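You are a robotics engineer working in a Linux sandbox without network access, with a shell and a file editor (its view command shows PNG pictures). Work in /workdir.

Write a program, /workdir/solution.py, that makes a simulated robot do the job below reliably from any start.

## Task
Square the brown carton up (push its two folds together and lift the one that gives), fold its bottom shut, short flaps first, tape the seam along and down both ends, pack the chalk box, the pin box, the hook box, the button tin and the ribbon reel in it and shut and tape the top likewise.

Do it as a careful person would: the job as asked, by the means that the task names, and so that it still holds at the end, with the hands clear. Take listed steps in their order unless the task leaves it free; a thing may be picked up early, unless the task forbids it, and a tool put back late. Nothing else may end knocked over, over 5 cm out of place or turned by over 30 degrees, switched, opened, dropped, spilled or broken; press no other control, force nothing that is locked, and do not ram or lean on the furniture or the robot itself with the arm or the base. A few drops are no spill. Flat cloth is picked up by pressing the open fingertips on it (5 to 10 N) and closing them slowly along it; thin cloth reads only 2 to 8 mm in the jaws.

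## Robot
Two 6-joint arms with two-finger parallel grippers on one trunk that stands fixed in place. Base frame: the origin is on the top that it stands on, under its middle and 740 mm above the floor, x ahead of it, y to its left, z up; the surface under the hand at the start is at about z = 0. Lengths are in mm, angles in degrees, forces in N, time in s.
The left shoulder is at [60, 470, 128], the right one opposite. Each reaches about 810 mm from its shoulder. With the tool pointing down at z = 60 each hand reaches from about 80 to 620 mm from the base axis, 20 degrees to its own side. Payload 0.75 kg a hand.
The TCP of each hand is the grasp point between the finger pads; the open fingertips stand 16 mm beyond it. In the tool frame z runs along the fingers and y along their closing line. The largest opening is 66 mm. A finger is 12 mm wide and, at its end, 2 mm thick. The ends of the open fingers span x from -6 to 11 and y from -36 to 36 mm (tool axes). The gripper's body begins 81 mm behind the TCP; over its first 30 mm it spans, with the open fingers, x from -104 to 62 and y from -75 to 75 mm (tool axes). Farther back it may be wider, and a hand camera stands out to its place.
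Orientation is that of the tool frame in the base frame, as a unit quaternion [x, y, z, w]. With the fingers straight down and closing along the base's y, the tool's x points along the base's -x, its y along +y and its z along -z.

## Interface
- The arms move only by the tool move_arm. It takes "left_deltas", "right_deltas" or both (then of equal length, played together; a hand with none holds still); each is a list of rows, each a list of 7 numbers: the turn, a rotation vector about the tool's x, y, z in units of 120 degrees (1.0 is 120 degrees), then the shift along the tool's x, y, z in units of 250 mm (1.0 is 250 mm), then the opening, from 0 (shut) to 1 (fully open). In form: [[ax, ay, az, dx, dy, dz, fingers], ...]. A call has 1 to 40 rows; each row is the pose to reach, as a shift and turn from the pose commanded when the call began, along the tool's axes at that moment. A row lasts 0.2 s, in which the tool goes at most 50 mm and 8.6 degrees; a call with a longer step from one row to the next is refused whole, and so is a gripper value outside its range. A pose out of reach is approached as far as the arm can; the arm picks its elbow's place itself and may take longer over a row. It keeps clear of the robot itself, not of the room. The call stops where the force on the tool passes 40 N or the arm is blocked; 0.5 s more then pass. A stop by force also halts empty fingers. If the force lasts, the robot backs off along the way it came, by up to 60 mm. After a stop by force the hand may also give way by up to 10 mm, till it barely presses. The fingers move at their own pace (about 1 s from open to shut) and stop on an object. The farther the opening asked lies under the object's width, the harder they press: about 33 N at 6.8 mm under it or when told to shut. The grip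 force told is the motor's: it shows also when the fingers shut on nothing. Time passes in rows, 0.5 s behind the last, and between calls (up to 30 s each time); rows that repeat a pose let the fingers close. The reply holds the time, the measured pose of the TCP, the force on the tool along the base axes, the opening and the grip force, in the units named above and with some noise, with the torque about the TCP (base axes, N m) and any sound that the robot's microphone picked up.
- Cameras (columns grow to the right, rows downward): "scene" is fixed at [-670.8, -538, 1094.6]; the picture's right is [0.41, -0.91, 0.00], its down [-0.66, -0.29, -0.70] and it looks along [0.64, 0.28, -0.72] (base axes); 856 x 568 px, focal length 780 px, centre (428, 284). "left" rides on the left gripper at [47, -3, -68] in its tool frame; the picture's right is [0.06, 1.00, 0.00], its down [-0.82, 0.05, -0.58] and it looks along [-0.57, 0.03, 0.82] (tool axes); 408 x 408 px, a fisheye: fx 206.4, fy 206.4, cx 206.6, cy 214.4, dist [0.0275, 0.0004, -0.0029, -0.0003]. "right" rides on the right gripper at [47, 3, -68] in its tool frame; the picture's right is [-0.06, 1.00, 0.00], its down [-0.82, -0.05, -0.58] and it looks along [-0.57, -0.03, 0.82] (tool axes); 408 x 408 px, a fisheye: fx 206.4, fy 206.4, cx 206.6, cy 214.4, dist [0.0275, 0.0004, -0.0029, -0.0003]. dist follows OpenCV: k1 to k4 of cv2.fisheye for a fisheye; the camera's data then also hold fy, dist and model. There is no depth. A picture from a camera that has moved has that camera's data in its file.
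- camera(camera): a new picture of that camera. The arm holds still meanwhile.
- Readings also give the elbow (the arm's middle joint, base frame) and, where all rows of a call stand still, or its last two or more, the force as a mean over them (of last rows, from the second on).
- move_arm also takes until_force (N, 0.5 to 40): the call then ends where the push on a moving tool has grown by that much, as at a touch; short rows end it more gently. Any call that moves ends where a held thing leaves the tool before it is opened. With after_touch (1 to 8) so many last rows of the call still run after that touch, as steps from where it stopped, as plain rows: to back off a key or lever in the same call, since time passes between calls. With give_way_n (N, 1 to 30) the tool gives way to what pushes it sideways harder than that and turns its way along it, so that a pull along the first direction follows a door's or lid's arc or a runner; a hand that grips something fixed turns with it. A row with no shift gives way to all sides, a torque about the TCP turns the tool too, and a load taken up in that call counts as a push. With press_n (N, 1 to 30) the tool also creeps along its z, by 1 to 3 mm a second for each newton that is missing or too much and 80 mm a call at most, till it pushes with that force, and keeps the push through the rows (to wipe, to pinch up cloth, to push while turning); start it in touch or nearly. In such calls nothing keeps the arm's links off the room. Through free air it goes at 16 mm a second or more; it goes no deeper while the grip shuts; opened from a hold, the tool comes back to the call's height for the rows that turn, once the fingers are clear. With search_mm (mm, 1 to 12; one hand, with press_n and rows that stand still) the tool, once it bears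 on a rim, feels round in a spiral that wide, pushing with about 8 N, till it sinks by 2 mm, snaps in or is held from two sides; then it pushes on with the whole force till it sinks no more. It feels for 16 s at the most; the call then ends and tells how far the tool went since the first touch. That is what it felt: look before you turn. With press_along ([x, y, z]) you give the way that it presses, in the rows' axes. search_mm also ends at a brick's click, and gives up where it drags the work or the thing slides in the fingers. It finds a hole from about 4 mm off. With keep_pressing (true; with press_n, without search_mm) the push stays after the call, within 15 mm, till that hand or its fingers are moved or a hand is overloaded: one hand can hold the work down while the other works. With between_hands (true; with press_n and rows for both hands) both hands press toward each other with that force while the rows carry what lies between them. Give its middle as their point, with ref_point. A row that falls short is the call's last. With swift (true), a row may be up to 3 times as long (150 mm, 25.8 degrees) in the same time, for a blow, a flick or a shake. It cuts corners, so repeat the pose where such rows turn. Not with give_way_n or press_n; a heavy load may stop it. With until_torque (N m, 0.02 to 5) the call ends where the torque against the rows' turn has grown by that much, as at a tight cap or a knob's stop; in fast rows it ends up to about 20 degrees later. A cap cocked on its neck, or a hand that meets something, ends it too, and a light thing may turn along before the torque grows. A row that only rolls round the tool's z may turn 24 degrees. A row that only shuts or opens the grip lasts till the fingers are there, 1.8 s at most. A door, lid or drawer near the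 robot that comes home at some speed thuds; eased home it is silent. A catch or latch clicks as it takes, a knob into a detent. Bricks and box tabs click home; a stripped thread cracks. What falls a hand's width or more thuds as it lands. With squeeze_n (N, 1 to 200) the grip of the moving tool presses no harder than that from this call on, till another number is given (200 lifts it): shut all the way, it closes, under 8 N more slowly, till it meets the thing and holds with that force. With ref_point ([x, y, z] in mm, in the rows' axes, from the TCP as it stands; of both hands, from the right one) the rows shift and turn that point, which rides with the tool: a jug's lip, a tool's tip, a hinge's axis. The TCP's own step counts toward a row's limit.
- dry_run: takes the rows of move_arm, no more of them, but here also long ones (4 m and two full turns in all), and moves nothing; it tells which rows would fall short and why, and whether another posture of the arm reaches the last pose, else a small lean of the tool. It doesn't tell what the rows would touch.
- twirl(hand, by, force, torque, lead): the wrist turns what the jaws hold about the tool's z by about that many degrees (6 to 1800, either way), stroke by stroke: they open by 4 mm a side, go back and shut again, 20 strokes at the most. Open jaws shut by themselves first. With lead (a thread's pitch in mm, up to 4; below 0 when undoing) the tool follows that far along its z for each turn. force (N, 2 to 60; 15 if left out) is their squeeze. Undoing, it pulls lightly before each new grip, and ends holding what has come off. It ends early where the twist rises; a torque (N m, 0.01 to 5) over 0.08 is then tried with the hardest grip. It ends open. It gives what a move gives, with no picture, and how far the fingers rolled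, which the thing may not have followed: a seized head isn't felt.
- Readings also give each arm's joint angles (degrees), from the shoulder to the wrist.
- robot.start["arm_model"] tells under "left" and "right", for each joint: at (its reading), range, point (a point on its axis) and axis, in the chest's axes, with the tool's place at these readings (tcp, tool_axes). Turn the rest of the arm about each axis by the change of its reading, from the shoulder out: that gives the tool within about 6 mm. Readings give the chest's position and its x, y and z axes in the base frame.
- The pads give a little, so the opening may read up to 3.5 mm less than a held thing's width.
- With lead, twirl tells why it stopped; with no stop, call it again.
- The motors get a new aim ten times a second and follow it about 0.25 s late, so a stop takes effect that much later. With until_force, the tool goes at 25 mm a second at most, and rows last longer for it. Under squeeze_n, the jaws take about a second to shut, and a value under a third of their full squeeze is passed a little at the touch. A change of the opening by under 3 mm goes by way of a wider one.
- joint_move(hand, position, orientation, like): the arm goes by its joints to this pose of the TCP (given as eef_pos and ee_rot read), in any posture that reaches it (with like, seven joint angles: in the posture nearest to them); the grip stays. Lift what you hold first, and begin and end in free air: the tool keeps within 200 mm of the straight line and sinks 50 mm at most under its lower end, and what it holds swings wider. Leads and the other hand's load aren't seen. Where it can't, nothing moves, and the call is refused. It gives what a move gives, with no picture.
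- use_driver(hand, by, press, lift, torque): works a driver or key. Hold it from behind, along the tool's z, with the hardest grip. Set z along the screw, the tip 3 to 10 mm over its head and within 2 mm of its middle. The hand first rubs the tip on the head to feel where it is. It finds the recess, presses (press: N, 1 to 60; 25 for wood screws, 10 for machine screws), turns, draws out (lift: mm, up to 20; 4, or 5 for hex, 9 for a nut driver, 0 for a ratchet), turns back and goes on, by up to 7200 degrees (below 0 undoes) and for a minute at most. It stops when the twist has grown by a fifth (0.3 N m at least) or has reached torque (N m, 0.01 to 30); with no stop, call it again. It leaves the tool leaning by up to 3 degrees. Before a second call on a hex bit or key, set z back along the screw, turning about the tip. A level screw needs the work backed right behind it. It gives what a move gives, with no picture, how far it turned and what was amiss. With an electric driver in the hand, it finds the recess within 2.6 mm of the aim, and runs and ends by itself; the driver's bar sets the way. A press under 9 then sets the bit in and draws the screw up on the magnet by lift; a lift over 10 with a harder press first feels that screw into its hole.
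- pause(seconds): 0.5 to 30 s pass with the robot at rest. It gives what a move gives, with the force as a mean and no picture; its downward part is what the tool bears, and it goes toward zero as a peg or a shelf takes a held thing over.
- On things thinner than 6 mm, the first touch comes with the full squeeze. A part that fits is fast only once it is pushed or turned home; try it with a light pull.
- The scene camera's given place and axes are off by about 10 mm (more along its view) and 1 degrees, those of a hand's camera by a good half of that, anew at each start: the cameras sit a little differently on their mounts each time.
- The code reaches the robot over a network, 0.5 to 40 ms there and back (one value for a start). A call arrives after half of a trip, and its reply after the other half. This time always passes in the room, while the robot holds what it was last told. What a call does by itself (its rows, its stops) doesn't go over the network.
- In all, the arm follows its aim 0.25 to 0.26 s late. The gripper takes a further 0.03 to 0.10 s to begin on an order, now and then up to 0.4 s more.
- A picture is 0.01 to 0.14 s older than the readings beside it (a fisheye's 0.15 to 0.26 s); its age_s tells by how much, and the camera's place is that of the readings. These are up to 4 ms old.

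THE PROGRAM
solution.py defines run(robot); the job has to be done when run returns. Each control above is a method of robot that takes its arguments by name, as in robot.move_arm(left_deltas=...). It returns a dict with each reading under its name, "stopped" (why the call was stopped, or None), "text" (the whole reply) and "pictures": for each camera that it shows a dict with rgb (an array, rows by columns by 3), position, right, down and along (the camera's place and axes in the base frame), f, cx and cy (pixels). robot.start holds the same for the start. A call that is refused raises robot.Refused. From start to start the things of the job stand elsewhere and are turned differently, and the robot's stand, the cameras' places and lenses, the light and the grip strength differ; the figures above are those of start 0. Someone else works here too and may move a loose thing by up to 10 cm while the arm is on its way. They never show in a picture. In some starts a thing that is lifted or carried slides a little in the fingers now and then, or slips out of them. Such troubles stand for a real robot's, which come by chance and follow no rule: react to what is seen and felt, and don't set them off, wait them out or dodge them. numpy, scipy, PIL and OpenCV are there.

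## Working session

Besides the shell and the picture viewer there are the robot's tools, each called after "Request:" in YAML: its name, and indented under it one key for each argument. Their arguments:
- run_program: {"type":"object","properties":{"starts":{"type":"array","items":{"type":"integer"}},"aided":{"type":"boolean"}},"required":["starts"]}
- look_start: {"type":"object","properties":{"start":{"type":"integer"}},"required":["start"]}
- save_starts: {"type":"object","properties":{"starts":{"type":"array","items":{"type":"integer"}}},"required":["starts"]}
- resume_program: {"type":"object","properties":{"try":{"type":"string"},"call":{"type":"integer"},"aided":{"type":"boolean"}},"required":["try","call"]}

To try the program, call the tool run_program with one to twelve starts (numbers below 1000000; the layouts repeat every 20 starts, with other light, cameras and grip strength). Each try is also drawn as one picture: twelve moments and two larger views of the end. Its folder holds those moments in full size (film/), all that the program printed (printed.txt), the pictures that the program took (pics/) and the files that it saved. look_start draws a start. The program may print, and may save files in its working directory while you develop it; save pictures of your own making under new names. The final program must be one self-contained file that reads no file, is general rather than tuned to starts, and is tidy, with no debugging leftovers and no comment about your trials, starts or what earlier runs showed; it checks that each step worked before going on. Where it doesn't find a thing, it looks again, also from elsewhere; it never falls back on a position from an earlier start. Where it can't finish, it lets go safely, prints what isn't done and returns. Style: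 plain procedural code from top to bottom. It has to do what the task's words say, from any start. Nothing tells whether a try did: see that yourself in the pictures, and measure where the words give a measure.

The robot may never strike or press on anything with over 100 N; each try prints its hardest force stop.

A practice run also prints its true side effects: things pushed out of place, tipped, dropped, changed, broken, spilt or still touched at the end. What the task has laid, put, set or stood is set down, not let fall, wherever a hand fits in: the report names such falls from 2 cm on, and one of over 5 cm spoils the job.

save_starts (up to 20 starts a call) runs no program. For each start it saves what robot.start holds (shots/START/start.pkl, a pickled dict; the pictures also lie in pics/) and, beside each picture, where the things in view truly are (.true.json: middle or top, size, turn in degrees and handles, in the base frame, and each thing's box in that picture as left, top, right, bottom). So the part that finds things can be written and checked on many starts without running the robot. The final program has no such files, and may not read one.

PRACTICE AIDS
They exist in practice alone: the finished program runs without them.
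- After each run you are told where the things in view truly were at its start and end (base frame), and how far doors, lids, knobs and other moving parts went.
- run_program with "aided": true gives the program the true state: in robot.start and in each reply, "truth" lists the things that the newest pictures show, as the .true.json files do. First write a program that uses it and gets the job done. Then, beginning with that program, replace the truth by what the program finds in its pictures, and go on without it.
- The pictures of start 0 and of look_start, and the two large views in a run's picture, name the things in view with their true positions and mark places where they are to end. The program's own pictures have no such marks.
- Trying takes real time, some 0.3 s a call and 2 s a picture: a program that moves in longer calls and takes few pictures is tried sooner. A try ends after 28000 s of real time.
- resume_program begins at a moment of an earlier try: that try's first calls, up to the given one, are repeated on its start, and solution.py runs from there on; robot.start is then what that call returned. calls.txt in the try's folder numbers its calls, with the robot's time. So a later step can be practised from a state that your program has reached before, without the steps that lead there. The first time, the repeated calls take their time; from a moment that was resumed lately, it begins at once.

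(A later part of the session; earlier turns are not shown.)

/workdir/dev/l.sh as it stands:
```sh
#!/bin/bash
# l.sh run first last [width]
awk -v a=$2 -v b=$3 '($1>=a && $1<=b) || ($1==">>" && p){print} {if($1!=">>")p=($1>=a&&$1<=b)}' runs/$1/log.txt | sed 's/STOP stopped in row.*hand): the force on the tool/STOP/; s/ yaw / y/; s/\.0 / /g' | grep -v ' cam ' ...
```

```bash
cd /workdir && grep -h "lies_in .* true" runs/070*/log.txt | grep -E "ribbon" | cut -c1-100; grep -E "lies_in .*(False true True|True true False)" runs/06[79]*/log.txt runs/070*/log.txt | cut -c1-140; dev/l.sh 070_start148 350 359 140 | tail -8; dev/l.sh 070_start140 824 832 120; dev/l.sh 070_start157 80 93 150
```

```text
>>   647 lies_in ribbon reel True true True -3,37,46 -2.0 [32.0, 60.0]
>>   690 lies_in ribbon reel False true True -10,38,46 52.0 [32.0, 60.0]
>>   697 lies_in ribbon reel False true True -10,38,46 52.0 [32.0, 60.0]
>>   539 lies_in ribbon reel True true True 2,29,46 -10.0 [32.0, 60.0]
>>   550 lies_in ribbon reel True true True -1,35,46 -143.0 [32.0, 60.0]
>>   497 lies_in ribbon reel True true True 1,35,46 107.0 [32.0, 60.0]
>>   706 lies_in ribbon reel True true True -7,32,46 122.0 [32.0, 60.0]
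>>   535 lies_in ribbon reel True true True -3,33,46 141.0 [32.0, 60.0]
>>   650 lies_in ribbon reel False true True -1,34,46 48.0 [32.0, 60.0]
>>   657 lies_in ribbon reel False true True -1,34,46 48.0 [32.0, 60.0]
>>   688 lies_in ribbon reel True true True -1,34,46 48.0 [32.0, 60.0]
>>   486 lies_in ribbon reel True true True -2,30,46 -141.0 [32.0, 60.0]
runs/067_start101/log.txt:>>   563 lies_in ribbon reel False true True -10,44,62 35.0 [30.0, 95.0]
runs/067_start101/log.txt:>>   570 lies_in ribbon reel False true True -10,44,62 35.0 [30.0, 95.0]
runs/067_start119/log.txt:>>   524 lies_in ribbon reel False true True -2,34,46 -14.0 [32.0, 60.0]
runs/067_start119/log.txt:>>   531 lies_in ribbon reel False true True -2,34,46 -14.0 [32.0, 60.0]
runs/067_start119/log.txt:>>   562 lies_in ribbon reel False true True -2,34,46 -14.0 [32.0, 60.0]
runs/070_start141/log.txt:>>   690 lies_in ribbon reel False true True -10,38,46 52.0 [32.0, 60.0]
runs/070_start141/log.txt:>>   697 lies_in ribbon reel False true True -10,38,46 52.0 [32.0, 60.0]
runs/070_start157/log.txt:>>   650 lies_in ribbon reel False true True -1,34,46 48.0 [32.0, 60.0]
runs/070_start157/log.txt:>>   657 lies_in ribbon reel False true True -1,34,46 48.0 [32.0, 60.0]
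351 see_carton t721 l 209,121,393 e -37,35,123 F 2,0,-1 w66 | r 208,-168,400 e 89,488,253 F 0,0,2 w66 | in 199,-23,161 y-164 bB=90 fB=90 lB=
352 see_carton t721 l 209,121,393 e 4,-2,-8 F 1,0,0 w66 | r 207,-168,400 e 6,-1,-1 F 0,0,1 w66 | in 199,-23,161 y-164 bB=90 fB=90 lB=91 rB=9
>>   354 see carton err 7,3,1 m0.70 pics 2 val 0,86,86,92,92 true 0 90 90 91 91
>>   flaps 86,48,92,92
355 end_views t725 l 319,164,299 e 114,41,-101 F -1,0,0 w66 | r 82,-214,299 e -119,-48,-101 F 0,2,3 w66 | c 200,-23,122 y16 v 0,0,-100 bB=90
356 end_views t727 l 357,124,209 e 40,-40,-92 F 0,0,1 w66 | r 21,-166,211 e -55,50,-90 F 0,2,1 w66 | c 200,-23,122 y16 v 0,0,-100 bB=90 fB=9
359 end_views t729 l 321,163,287 e -36,39,76 F -1,0,-2 w66 | r 81,-215,293 e 65,-49,82 F -2,1,-1 w66 | c 200,-23,122 y16 v 0,0,-100 bB=90 fB
>> PRINT 359 Setback: the tape has not stuck all the way.
824 put_back t1580 r 174,-657,239 e -25,-399,-185 F 0,-2,-4 w22 | c 195,-23,47 y17 v 0,0,100 bT=90 fT=90 lT=92 lW=91 rT=
825 put_back t1582 r 131,-664,214 e -45,-7,-31 F -1,-2,-4 w22 | c 195,-23,47 y17 v 0,0,100 bT=90 fT=90 lT=92 lW=91 rT=93
826 put_back t1583 r 131,-664,95 e -2,2,-123 F 0,0,-3 w22 | c 195,-23,47 y17 v 0,0,100 bT=90 fT=90 lT=92 lW=91 rT=93  
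827 put_back t1584 r 134,-663,96 e 3,0,0 F 0,1,-4 w22 | c 195,-23,47 y17 v 0,0,100 bT=90 fT=90 lT=92 lW=91 rT=93  
828 put_back t1586 r 138,-675,61 e 4,-10,-37 F 0,-1,4 w0 | c 195,-23,47 y17 v 0,0,100 bT=90 fT=90 lT=92 lW=91 rT=93 STOP
>> !828 put_back stopped in row 9 (right hand): the force on the tool passed its limit at 44 N (the readings are from af
829 put_back t1587 r 138,-675,61 e 0,0,0 F 0,2,4 w0 | c 195,-23,47 y17 v 0,0,100 bT=90 fT=90 lT=92 lW=91 rT=93  
830 put_back t1590 r 138,-675,61 e 0,1,-1 F 1,0,2 w32 | c 195,-23,47 y17 v 0,0,100 bT=90 fT=90 lT=92 lW=91 rT=93  
831 put_back t1591 r 138,-674,177 e 0,1,115 F 0,0,-1 w32 | c 195,-23,47 y17 v 0,0,100 bT=90 fT=90 lT=92 lW=91 rT=93  
832 see_carton t1599 l 210,104,335 e -30,15,148 F 1,0,-2 w66 | r 200,-162,318 e 62,513,137 F 2,1,1 w66 | c 195,-23,47 y1
80 drag t106 l 98,-114,47 e 0,0,-45 F -1,0,1 w0 | r 213,-340,52 e -1,3,-47 F 1,0,2 w0 | in 80,-222,79 y-71 lW=2  
81 drag t107 l 97,-114,39 e -1,0,-8 F -1,3,0 w0 | r 214,-343,48 e 1,-3,-4 F -1,0,1 w0 | in 80,-222,79 y-71 lW=2  
82 drag t108 l 97,-116,27 e -1,-2,-15 F 0,-1,3 w0 | in 80,-223,79 y-70 lW=2 STOP changed  
83 drag t112 r 216,-341,29 e 2,2,-19 F 1,2,3 w0 | in 80,-221,79 y-71 lW=2 STOP change 
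84 drag t112 l 98,-117,27 e 1,-3,0 F 0,1,4 w0 | r 216,-342,29 e 0,-1,0 F 2,2,3 w0 | in 80,-222,79 y-71 lW=2  
85 drag t113 l 98,-119,27 e 0,-5,9 F 0,3,7 w0 | r 216,-342,29 e 1,1,2 F 0,1,10 w0 | in 80,-222,79 y-71 lW=2  
86 drag t114 l 104,-104,27 e 5,10,15 F -2,-4,10 w0 | r 199,-332,29 e -15,10,4 F 5,-2,5 w0 | in 78,-206,79 y-75 lW=2  
87 drag t116 l 136,-78,26 e 15,13,17 F -2,-2,11 w0 | r 180,-321,29 e -15,10,3 F 6,-5,14 w0 | in 89,-174,79 y-87 lW=2  
88 drag t117 l 167,-60,26 e 13,7,16 F -2,-3,12 w0 | r 154,-305,29 e -18,12,4 F 5,-3,10 w0 | in 99,-144,79 y-100 lW=2  
89 drag t118 l 184,-41,26 e 5,5,15 F -1,-8,9 w0 | r 135,-293,29 e -14,10,3 F 3,-2,9 w0 | in 102,-126,79 y-108 lW=2  
90 drag t119 l 210,-13,20 e 11,13,8 F 1,0,1 w0 | r 133,-274,27 e 2,18,2 F 0,-2,2 w0 | in 111,-107,81 y-112 lW=2  
91 drag t120 l 223,0,18 e 10,5,7 F -1,4,0 w0 | r 135,-254,27 e 3,15,3 F 0,2,4 w0 | in 112,-89,82 y-111 lW=2 STOP passed  
>> !91 bring_sleeve/drag stopped in row 3 (right hand): the force on the tool passed its limit at 42 N (the readings are from after the stop); the com
92 drag t122 l 219,0,76 e -4,0,57 F 0,0,-2 w0 | r 133,-260,92 e -2,-6,65 F 0,0,-1 w0 | in 115,-87,79 y-112 lW=2  
93 bring_sleeve t123 l 222,123,166 e -1,123,78 F 2,-2,0 w0 | in 115,-87,79 y-112 lW=2  
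```

```bash
cd /workdir; wc -l src/*.py; ls dev | head -100
```

```text
  406 src/p1.py
  506 src/p2.py
  839 src/p3.py
 1751 total
a.png
c1.py
c2.py
c3.py
c4.py
cal.py
cal2.py
cal3.py
cam.py
chk.py
col.py
e1.py
e10.py
e11.py
e12.py
e13.py
e14.py
e15.py
e16.py
e17.py
e18.py
e19.py
e2.py
e20.py
e21.py
e22.py
e23.py
e24.py
e25.py
e26.py
e27.py
e3.py
e4.py
e5.py
e6.py
e7.py
e8.py
e9.py
ed.py
ev.py
f1.py
f2.py
f3.py
f4.py
fake.py
gun.py
gun2.py
gun3.py
gun4.py
gun5.py
gun6.py
gun7.py
gun8.py
guns.txt
hh.py
it.py
jump.py
l.sh
lay.py
layouts.png
lib0.py
lib1.py
m0.png
m1.png
m2.png
m3.png
mk.sh
mont.py
moved.py
p2_look.py
p2_old.py
q.py
rel.py
sc.py
sheet.py
src_v1
src_v2
src_v3
src_v4
src_v5
src_v6
src_v7
src_v8
t.py
t1.py
v.py
w.py
```

```bash
cd /workdir; cat src/p1.py
```

```text
"""Squares the brown carton up, tapes its bottom, packs the five trimmings and tapes its top.

Lengths are in mm, angles in degrees, forces in N. A Pose is a point and a rotation matrix in the base frame.
For the carton, a runs along the seam (away from the robot) and b across it (to the left).
"""
import re
from collections import namedtuple
from itertools import combinations
from types import SimpleNamespace

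import cv2
import numpy as np
from scipy.spatial.transform import Rotation

X, Y, Z = np.eye(3)
LEFT, RIGHT = 'left', 'right'
Pose = namedtuple('Pose', 'p R')
rig = SimpleNamespace()  # the robot, its last reading, its errors, and what each hand was last told


class Trouble(Exception):
    """A step did not work."""


# ---------------------------------------------------------------- geometry

def sin(angle):
    return np.sin(np.radians(angle))


def cos(angle):
    return np.cos(np.radians(angle))


def tan(angle):
    return np.tan(np.radians(angle))


def unit(vector):
    return np.asarray(vector, float) / np.linalg.norm(vector)


def level(vector):
    return np.array([vector[0], vector[1], 0.])


def heading(vector):
    return np.degrees(np.arctan2(vector[1], vector[0]))


def wrapped(angle, period=360):
    return (angle + period / 2) % period - period / 2


def turn_by(vector):
    return cv2.Rodrigues(np.radians(vector))[0]


def turn(axis, angle):
    return turn_by(unit(axis) * angle)


def turn_vector(R):
    return np.degrees(Rotation.from_matrix(R).as_rotvec())


def placed(x, y, yaw):
    return Pose(np.array([x, y, 0.]), turn(Z, yaw))


def yaw_of(pose):
    return heading(pose.R[:, 0])


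def alike(pose, other):
    """A pose turned by half turns so that it lies as the other does."""
    return placed(*pose.p[:2], yaw_of(other) + wrapped(yaw_of(pose) - yaw_of(other), 180))


def local(pose, x=0., y=0., z=0.):
    return pose.p + pose.R @ [x, y, z]


def shifted(pose, shift):
    return Pose(pose.p + shift, pose.R)


def chained(first, *others):
    """Each pose taken in the frame of the one before."""
    for pose in others:
        first = Pose(local(first, *pose.p), first.R @ pose.R)
    return first


def inverse(pose):
    return Pose(-pose.R.T @ pose.p, pose.R.T)


def between(start, end, share):
    return Pose(start.p + (end.p - start.p) * share, start.R @ turn_by(turn_vector(start.R.T @ end.R) * share))


def apart(one, other):
    """Distance and angle between two poses."""
    return np.linalg.norm(one.p - other.p), np.linalg.norm(turn_vector(one.R.T @ other.R))


def pointing(fingers, camera_side):
    """Tool orientation with the fingers along one direction and the camera towards another."""
    z = unit(fingers)
    x = unit(camera_side - z * (camera_side @ z))
    return np.column_stack([x, np.cross(z, x), z])


def slanted(toward, angle, camera_side):
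    """Fingers down, but slanted by an angle towards a level direction."""
    return pointing(unit(toward) * sin(angle) - Z * cos(angle), camera_side)


def tips_at(point, R):
    return Pose(point - R[:, 2] * 16, R)


DOWN = pointing(-Z, -X)

# ---------------------------------------------------------------- the arms

SHOULDER = {LEFT: np.array([60., 470., 128.]), RIGHT: np.array([60., -470., 128.])}
MIRROR = {LEFT: -1, RIGHT: 1}
UPPER_ARM, FOREARM, HAND_LENGTH = np.array([60., 0., 300.]), 300., 199.7
JOINT_MIN = np.array([-175., -104., 2., -175., -105., -175.])
JOINT_MAX = np.array([175., 70., 178., 175., 126., 175.])
HAND_CORNERS = np.array([(-104, y, -81) for y in (-21, 21)] + [(62, y, -53) for y in (-15, 15)]
                        + [(x, y, z) for x in (-18, 18) for y in (-75, 75) for z in (-81, -111)], float)
FULL_OPENING = 66.
PARKED = Pose(np.array([260., 220., 300.]), DOWN)  # for the left hand
PAST_SHOULDER = Pose(np.array([335., -470., 390.]), slanted(X, 12, -X))  # clear of the leaflet, and the held gun of the arm


def joints_for(hand, pose):
    """The six joint angles for a tool pose; those of a stretched arm if it is too far."""
    wrist = pose.p - pose.R[:, 2] * HAND_LENGTH - SHOULDER[hand]
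    upper = np.linalg.norm(UPPER_ARM)
    span = min(np.linalg.norm(wrist), upper + FOREARM - 0.01)
    azimuth, polar = heading(wrist), np.degrees(np.arccos(unit(wrist)[2]))
    at_shoulder = np.degrees(np.arccos((upper ** 2 + span ** 2 - FOREARM ** 2) / (2 * upper * span)))
    at_wrist = np.degrees(np.arccos((FOREARM ** 2 + span ** 2 - upper ** 2) / (2 * FOREARM * span)))
    lift = polar - at_shoulder - np.degrees(np.arctan2(UPPER_ARM[0], UPPER_ARM[2]))
    M = (turn(Z, azimuth) @ turn(Y, polar + at_wrist)).T @ pose.R
    side = MIRROR[hand]
    return np.array([side * azimuth, lift, polar + at_wrist - lift, side * heading(M[:, 2]),
                     np.degrees(np.arccos(np.clip(M[2, 2], -1, 1))), side * heading([-M[2, 0], M[2, 1]])])


def pose_for(hand, q):
    side = MIRROR[hand]
    upper = turn(Z, side * q[0]) @ turn(Y, q[1])
    fore = upper @ turn(Y, q[2])
    R = fore @ turn(Z, side * q[3]) @ turn(Y, q[4]) @ turn(Z, side * q[5])
    return Pose(SHOULDER[hand] + upper @ UPPER_ARM + fore[:, 2] * FOREARM + R[:, 2] * HAND_LENGTH, R)


def joint_room(hand, pose):
    """Degrees left to the nearest joint limit, to a stretched arm, or till the left upper arm leans back to the wall."""
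    q = joints_for(hand, pose)
    return min((q - JOINT_MIN).min(), (JOINT_MAX - q).min(), q[2] - 25, q[1] + 18 if hand == LEFT else np.inf)


def base_room(hand, pose):
    """How much nearer to the arm's own base the hand may come."""
    return np.linalg.norm((pose.p + HAND_CORNERS @ pose.R.T - SHOULDER[hand])[:, :2], axis=1).min() - 112


def softness(hand, point):
    """Millimetres that the arm gives upwards for each newton."""
    return np.clip((np.linalg.norm(level(point - SHOULDER[hand])) - 90) / 330, 0.2, 1.2)


def bent(hand, pose, offsets):
    """Where the tool gets to from a pose if the joints turn on by these angles."""
    q = joints_for(hand, pose)
    old, new = pose_for(hand, q), pose_for(hand, q + offsets)
    return Pose(pose.p + new.p - old.p, new.R)


def pose_of(hand):
    """Where the tool truly is: its reading, corrected for the joints' errors."""
    read = Pose(np.array(rig.reading[hand + '_eef_pos'], float), Rotation.from_quat(rig.reading[hand + '_ee_rot']).as_matrix())
    return bent(hand, read, rig.error[hand][:6])


def tips_of(hand):
    return local(pose_of(hand), z=16)


def force_on(hand):
    return np.array(rig.reading[hand + '_contact_force'], float)


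def width_of(hand):
    return rig.reading[hand + '_width']


def camera_pose(shot):
    axes = np.column_stack([shot['right'], shot['down'], shot['along']])
    return Pose(np.array(shot['position'], float), Rotation.from_matrix(axes).as_matrix())


def connect(robot):
    rig.robot, rig.reading = robot, robot.start
    rig.error = {hand: np.zeros(12) for hand in SHOULDER}  # of the six joints, then of the camera's turn and place
    rig.aim = {hand: pose_of(hand) for hand in SHOULDER}
    rig.opening = {hand: FULL_OPENING for hand in SHOULDER}
    rig.mount, rig.heard = {}, []
    rig.taken = {}  # for a hand that carries something, the pose in which it took it
    rig.gun_home = None  # that pose for the tape gun when it was first taken
    for hand, tool in rig.aim.items():
        camera = camera_pose(robot.start['pictures'][hand])
        rig.mount[hand] = Pose(tool.R.T @ (camera.p - tool.p), tool.R.T @ camera.R)


def listen(reply):
    """Tape rips as it is laid, and snaps where a strip ends."""
    rig.heard += re.findall(r'\b(?:rip|snap)\b', ' '.join(re.findall(r'^heard(.*)', reply['text'], re.MULTILINE)))


def rows_for(hand, path):
    (p0, R0), *told = [bent(hand, pose, -rig.error[hand][:6]) for pose in [rig.aim[hand]] + path]
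    opening = min(1., rig.opening[hand] / FULL_OPENING)
    return [[*map(float, turn_vector(R0.T @ R) / 120), *map(float, R0.T @ (p - p0) / 250), float(opening)] for p, R in told]


def play(paths, hold=0, may_stop=False, **options):
    """Sends one pose a row to each hand. Tells whether it ran to its end; an unforeseen stop is Trouble.

    After a stop both arms aim at where they stand. A row that is just out of reach ends a call, and the next one goes on."""
    count = max(len(path) for path in paths.values()) + hold
    paths = {hand: (path + path[-1:] * count)[:count] for hand, path in paths.items()}
    while all(paths.values()):
        lead_in = in_steps({hand: [rig.aim[hand], path[0]] for hand, path in paths.items()}, 45, 8)
        paths = {hand: lead_in[hand] + path[1:] for hand, path in paths.items()}
        rig.reading = rig.robot.move_arm(**{hand + '_deltas': rows_for(hand, path[:40]) for hand, path in paths.items()}, **options)
        stopped, text = rig.reading['stopped'], rig.reading['text']
        listen(rig.reading)
        short = re.search(r'(\w+) hand out of reach.*?row (\d+).*?short by ([\d.]+)', text)
        played = int(short[2]) if short else 40
        for hand, path in paths.items():
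            rig.aim[hand], paths[hand] = path[:played][-1], path[played:]
        if stopped:
            rig.aim = {hand: pose_of(hand) for hand in SHOULDER}
        elif short:
            hand, gap = short[1], float(short[3])
            rig.aim[hand] = between(rig.aim[hand], pose_of(hand), gap / max(gap, apart(rig.aim[hand], pose_of(hand))[0], 1))
            stopped = 'a place is out of reach' if gap > 6 else None
        if stopped and (may_stop or 'until_force' in options):
            return False
        if stopped:
            raise Trouble(stopped)
    return True


def in_steps(ways, mm, deg):
    """Divides the hands' ways, each a list of poses, into common steps of at most mm and deg."""
    paths = {hand: [] for hand in ways}
    for leg in range(min(len(way) for way in ways.values()) - 1):
        lengths = np.array([apart(way[leg], way[leg + 1]) for way in ways.values()])
        count = max(1, int(np.ceil((lengths / [mm, deg]).max())))
        for hand, way in ways.items():
            paths[hand] += [between(way[leg], way[leg + 1], (row + 1) / count) for row in range(count)]
    return paths


def move(left=None, right=None, mm=30., deg=7., **options):
    """Straight lines through a pose or a list of poses for each hand."""
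    ways = {hand: [rig.aim[hand]] + (goal if isinstance(goal, list) else [goal])
            for hand, goal in ((LEFT, left), (RIGHT, right)) if goal is not None}
    return play(in_steps(ways, mm, deg), **options)


def joint_path(hand, start, goal):
    first, last = joints_for(hand, start), joints_for(hand, goal)
    if last[2] < 13:
        raise Trouble('a place is out of reach')
    fine = [start] + [pose_for(hand, q) for q in np.linspace(first, last, 21)[1:]]
    count = int(np.ceil(20 * (np.array([apart(*pair) for pair in zip(fine, fine[1:])]) / [40, 7.5]).max())) + 1
    return [pose_for(hand, q) for q in np.linspace(first, last, count + 1)[1:]]


def swing(left=None, right=None, **options):
    """Goes by the joints, so that the wrist never meets its limit. The right hand passes its shoulder high up."""
    paths = {}
    if left is not None:
        paths[LEFT] = joint_path(LEFT, rig.aim[LEFT], left)
    if right is not None:
        stops = [rig.aim[RIGHT], right]
        if (stops[0].p[1] - PAST_SHOULDER.p[1]) * (right.p[1] - PAST_SHOULDER.p[1]) < -2500:
            stops.insert(1, PAST_SHOULDER)
        paths[RIGHT] = [pose for leg in zip(stops, stops[1:]) for pose in joint_path(RIGHT, *leg)]
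    return play(paths, **options)


def nudge(hand, shift, **options):
    return move(**{hand: shifted(rig.aim[hand], shift)}, **options)


def settle(*hands):
    """Takes up what the soft joints lag behind their aim."""
    goals = {hand: rig.aim[hand] for hand in hands}
    rig.aim.update({hand: pose_of(hand) for hand in hands})
    move(**goals, hold=1)


def follow(left=None, right=None, mm=12., deg=7., most=22.):
    """Like move, but step by step, aiming beyond each pose by as much as a load holds the soft arm back."""
    ways = {hand: [rig.aim[hand]] + way for hand, way in ((LEFT, left), (RIGHT, right)) if way}
    lead = {hand: np.zeros(3) for hand in ways}
    for poses in zip(*in_steps(ways, mm, deg).values()):
        move(**{hand: shifted(pose, lead[hand]) for hand, pose in zip(ways, poses)}, mm=10)
        for hand, pose in zip(ways, poses):
            lead[hand] += 0.6 * (pose.p - pose_of(hand).p)
            lead[hand] *= most / max(most, np.linalg.norm(lead[hand]))


def touch(hand, height):
    """Feels down for what should stop the tool at a height, and once more if it stops early. Returns how much higher it is."""
    goal = Pose(level(rig.aim[hand].p), rig.aim[hand].R)
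    for _ in range(2):
        move(**{hand: goal}, mm=min(5, 5 * softness(hand, goal.p + Z * height)), until_force=4)
        rig.aim[hand] = Pose(rig.aim[hand].p, goal.R)
        if pose_of(hand).p[2] < height + 8:
            break
    return pose_of(hand).p[2] - height


def press_down(hand, force):
    """Lowers a hand that is at most a little above something till it bears on it, without shoving it aside."""
    start = tips_of(hand)
    for _ in range(9):
        missing, drift = force - force_on(hand)[2], level(tips_of(hand) - start)
        if missing < 1 and np.linalg.norm(drift) < 2.5:
            return
        nudge(hand, -drift - Z * np.clip(missing * 0.6, 3, 7) * (missing > 0), mm=7)


def set_jaws(hand, opening, **options):
    rig.opening[hand] = opening
    play({hand: [rig.aim[hand]]}, hold=5, **options)


def wait(seconds):
    rig.reading = rig.robot.pause(seconds=seconds)


def take_hold(hand, name, width, force):
    """Shuts the jaws on a thing that is to be carried."""
    set_jaws(hand, 0, squeeze_n=force)
    if not -6 < width_of(hand) - width < 8:
        raise Trouble(f'the hand has not got the {name}')
    rig.taken[hand] = Pose(pose_of(hand).p, rig.aim[hand].R)


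def put_back(hand):
    grasp = rig.taken[hand]
    swing(**{hand: shifted(grasp, Z * 190)})
    move(**{hand: shifted(grasp, Z * 70)}, hold=1)
    settle(hand)
    move(**{hand: grasp}, mm=8, hold=1, may_stop=True)
    settle(hand)
    set_jaws(hand, min(FULL_OPENING, width_of(hand) + 32))
    del rig.taken[hand]
    nudge(hand, Z * 120)


def withdraw(hands=(LEFT, RIGHT)):
    """Frees the hands and lifts them, away from the camera pole. What they carry goes back where it lay."""
    rig.taken = {hand: grasp for hand, grasp in rig.taken.items() if width_of(hand) > 12}
    for hand in hands:
        rig.aim[hand] = pose_of(hand)
        if hand not in rig.taken:
            rig.opening[hand] = min(FULL_OPENING, width_of(hand) + 14)
    play({hand: [rig.aim[hand]] for hand in hands}, hold=3, may_stop=True)
    for hand in hands:
        nudge(hand, Z * np.clip(250 - rig.aim[hand].p[2], 110 if hand in rig.taken else 20, 200), mm=20, may_stop=True)
        if hand == LEFT:
            swing(left=PARKED, may_stop=True)
        else:
            nudge(RIGHT, -Y * np.clip(200 + rig.aim[RIGHT].p[1], 0, 100), mm=20, may_stop=True)
        if hand in rig.taken:
            put_back(hand)


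def tried(step, *arguments, hands=(LEFT, RIGHT)):
    """Returns a step's result, or else True. After Trouble it withdraws the hands and returns None."""
    try:
        return step(*arguments) or True
    except Trouble as trouble:
        print(f'Setback: {trouble}.')
        withdraw(hands)
        return None


def retried(step, *arguments, hands=(LEFT, RIGHT)):
    """Gives a step that begins with a look three tries."""
    return tried(step, *arguments, hands=hands) or tried(step, *arguments, hands=hands) or step(*arguments)
```

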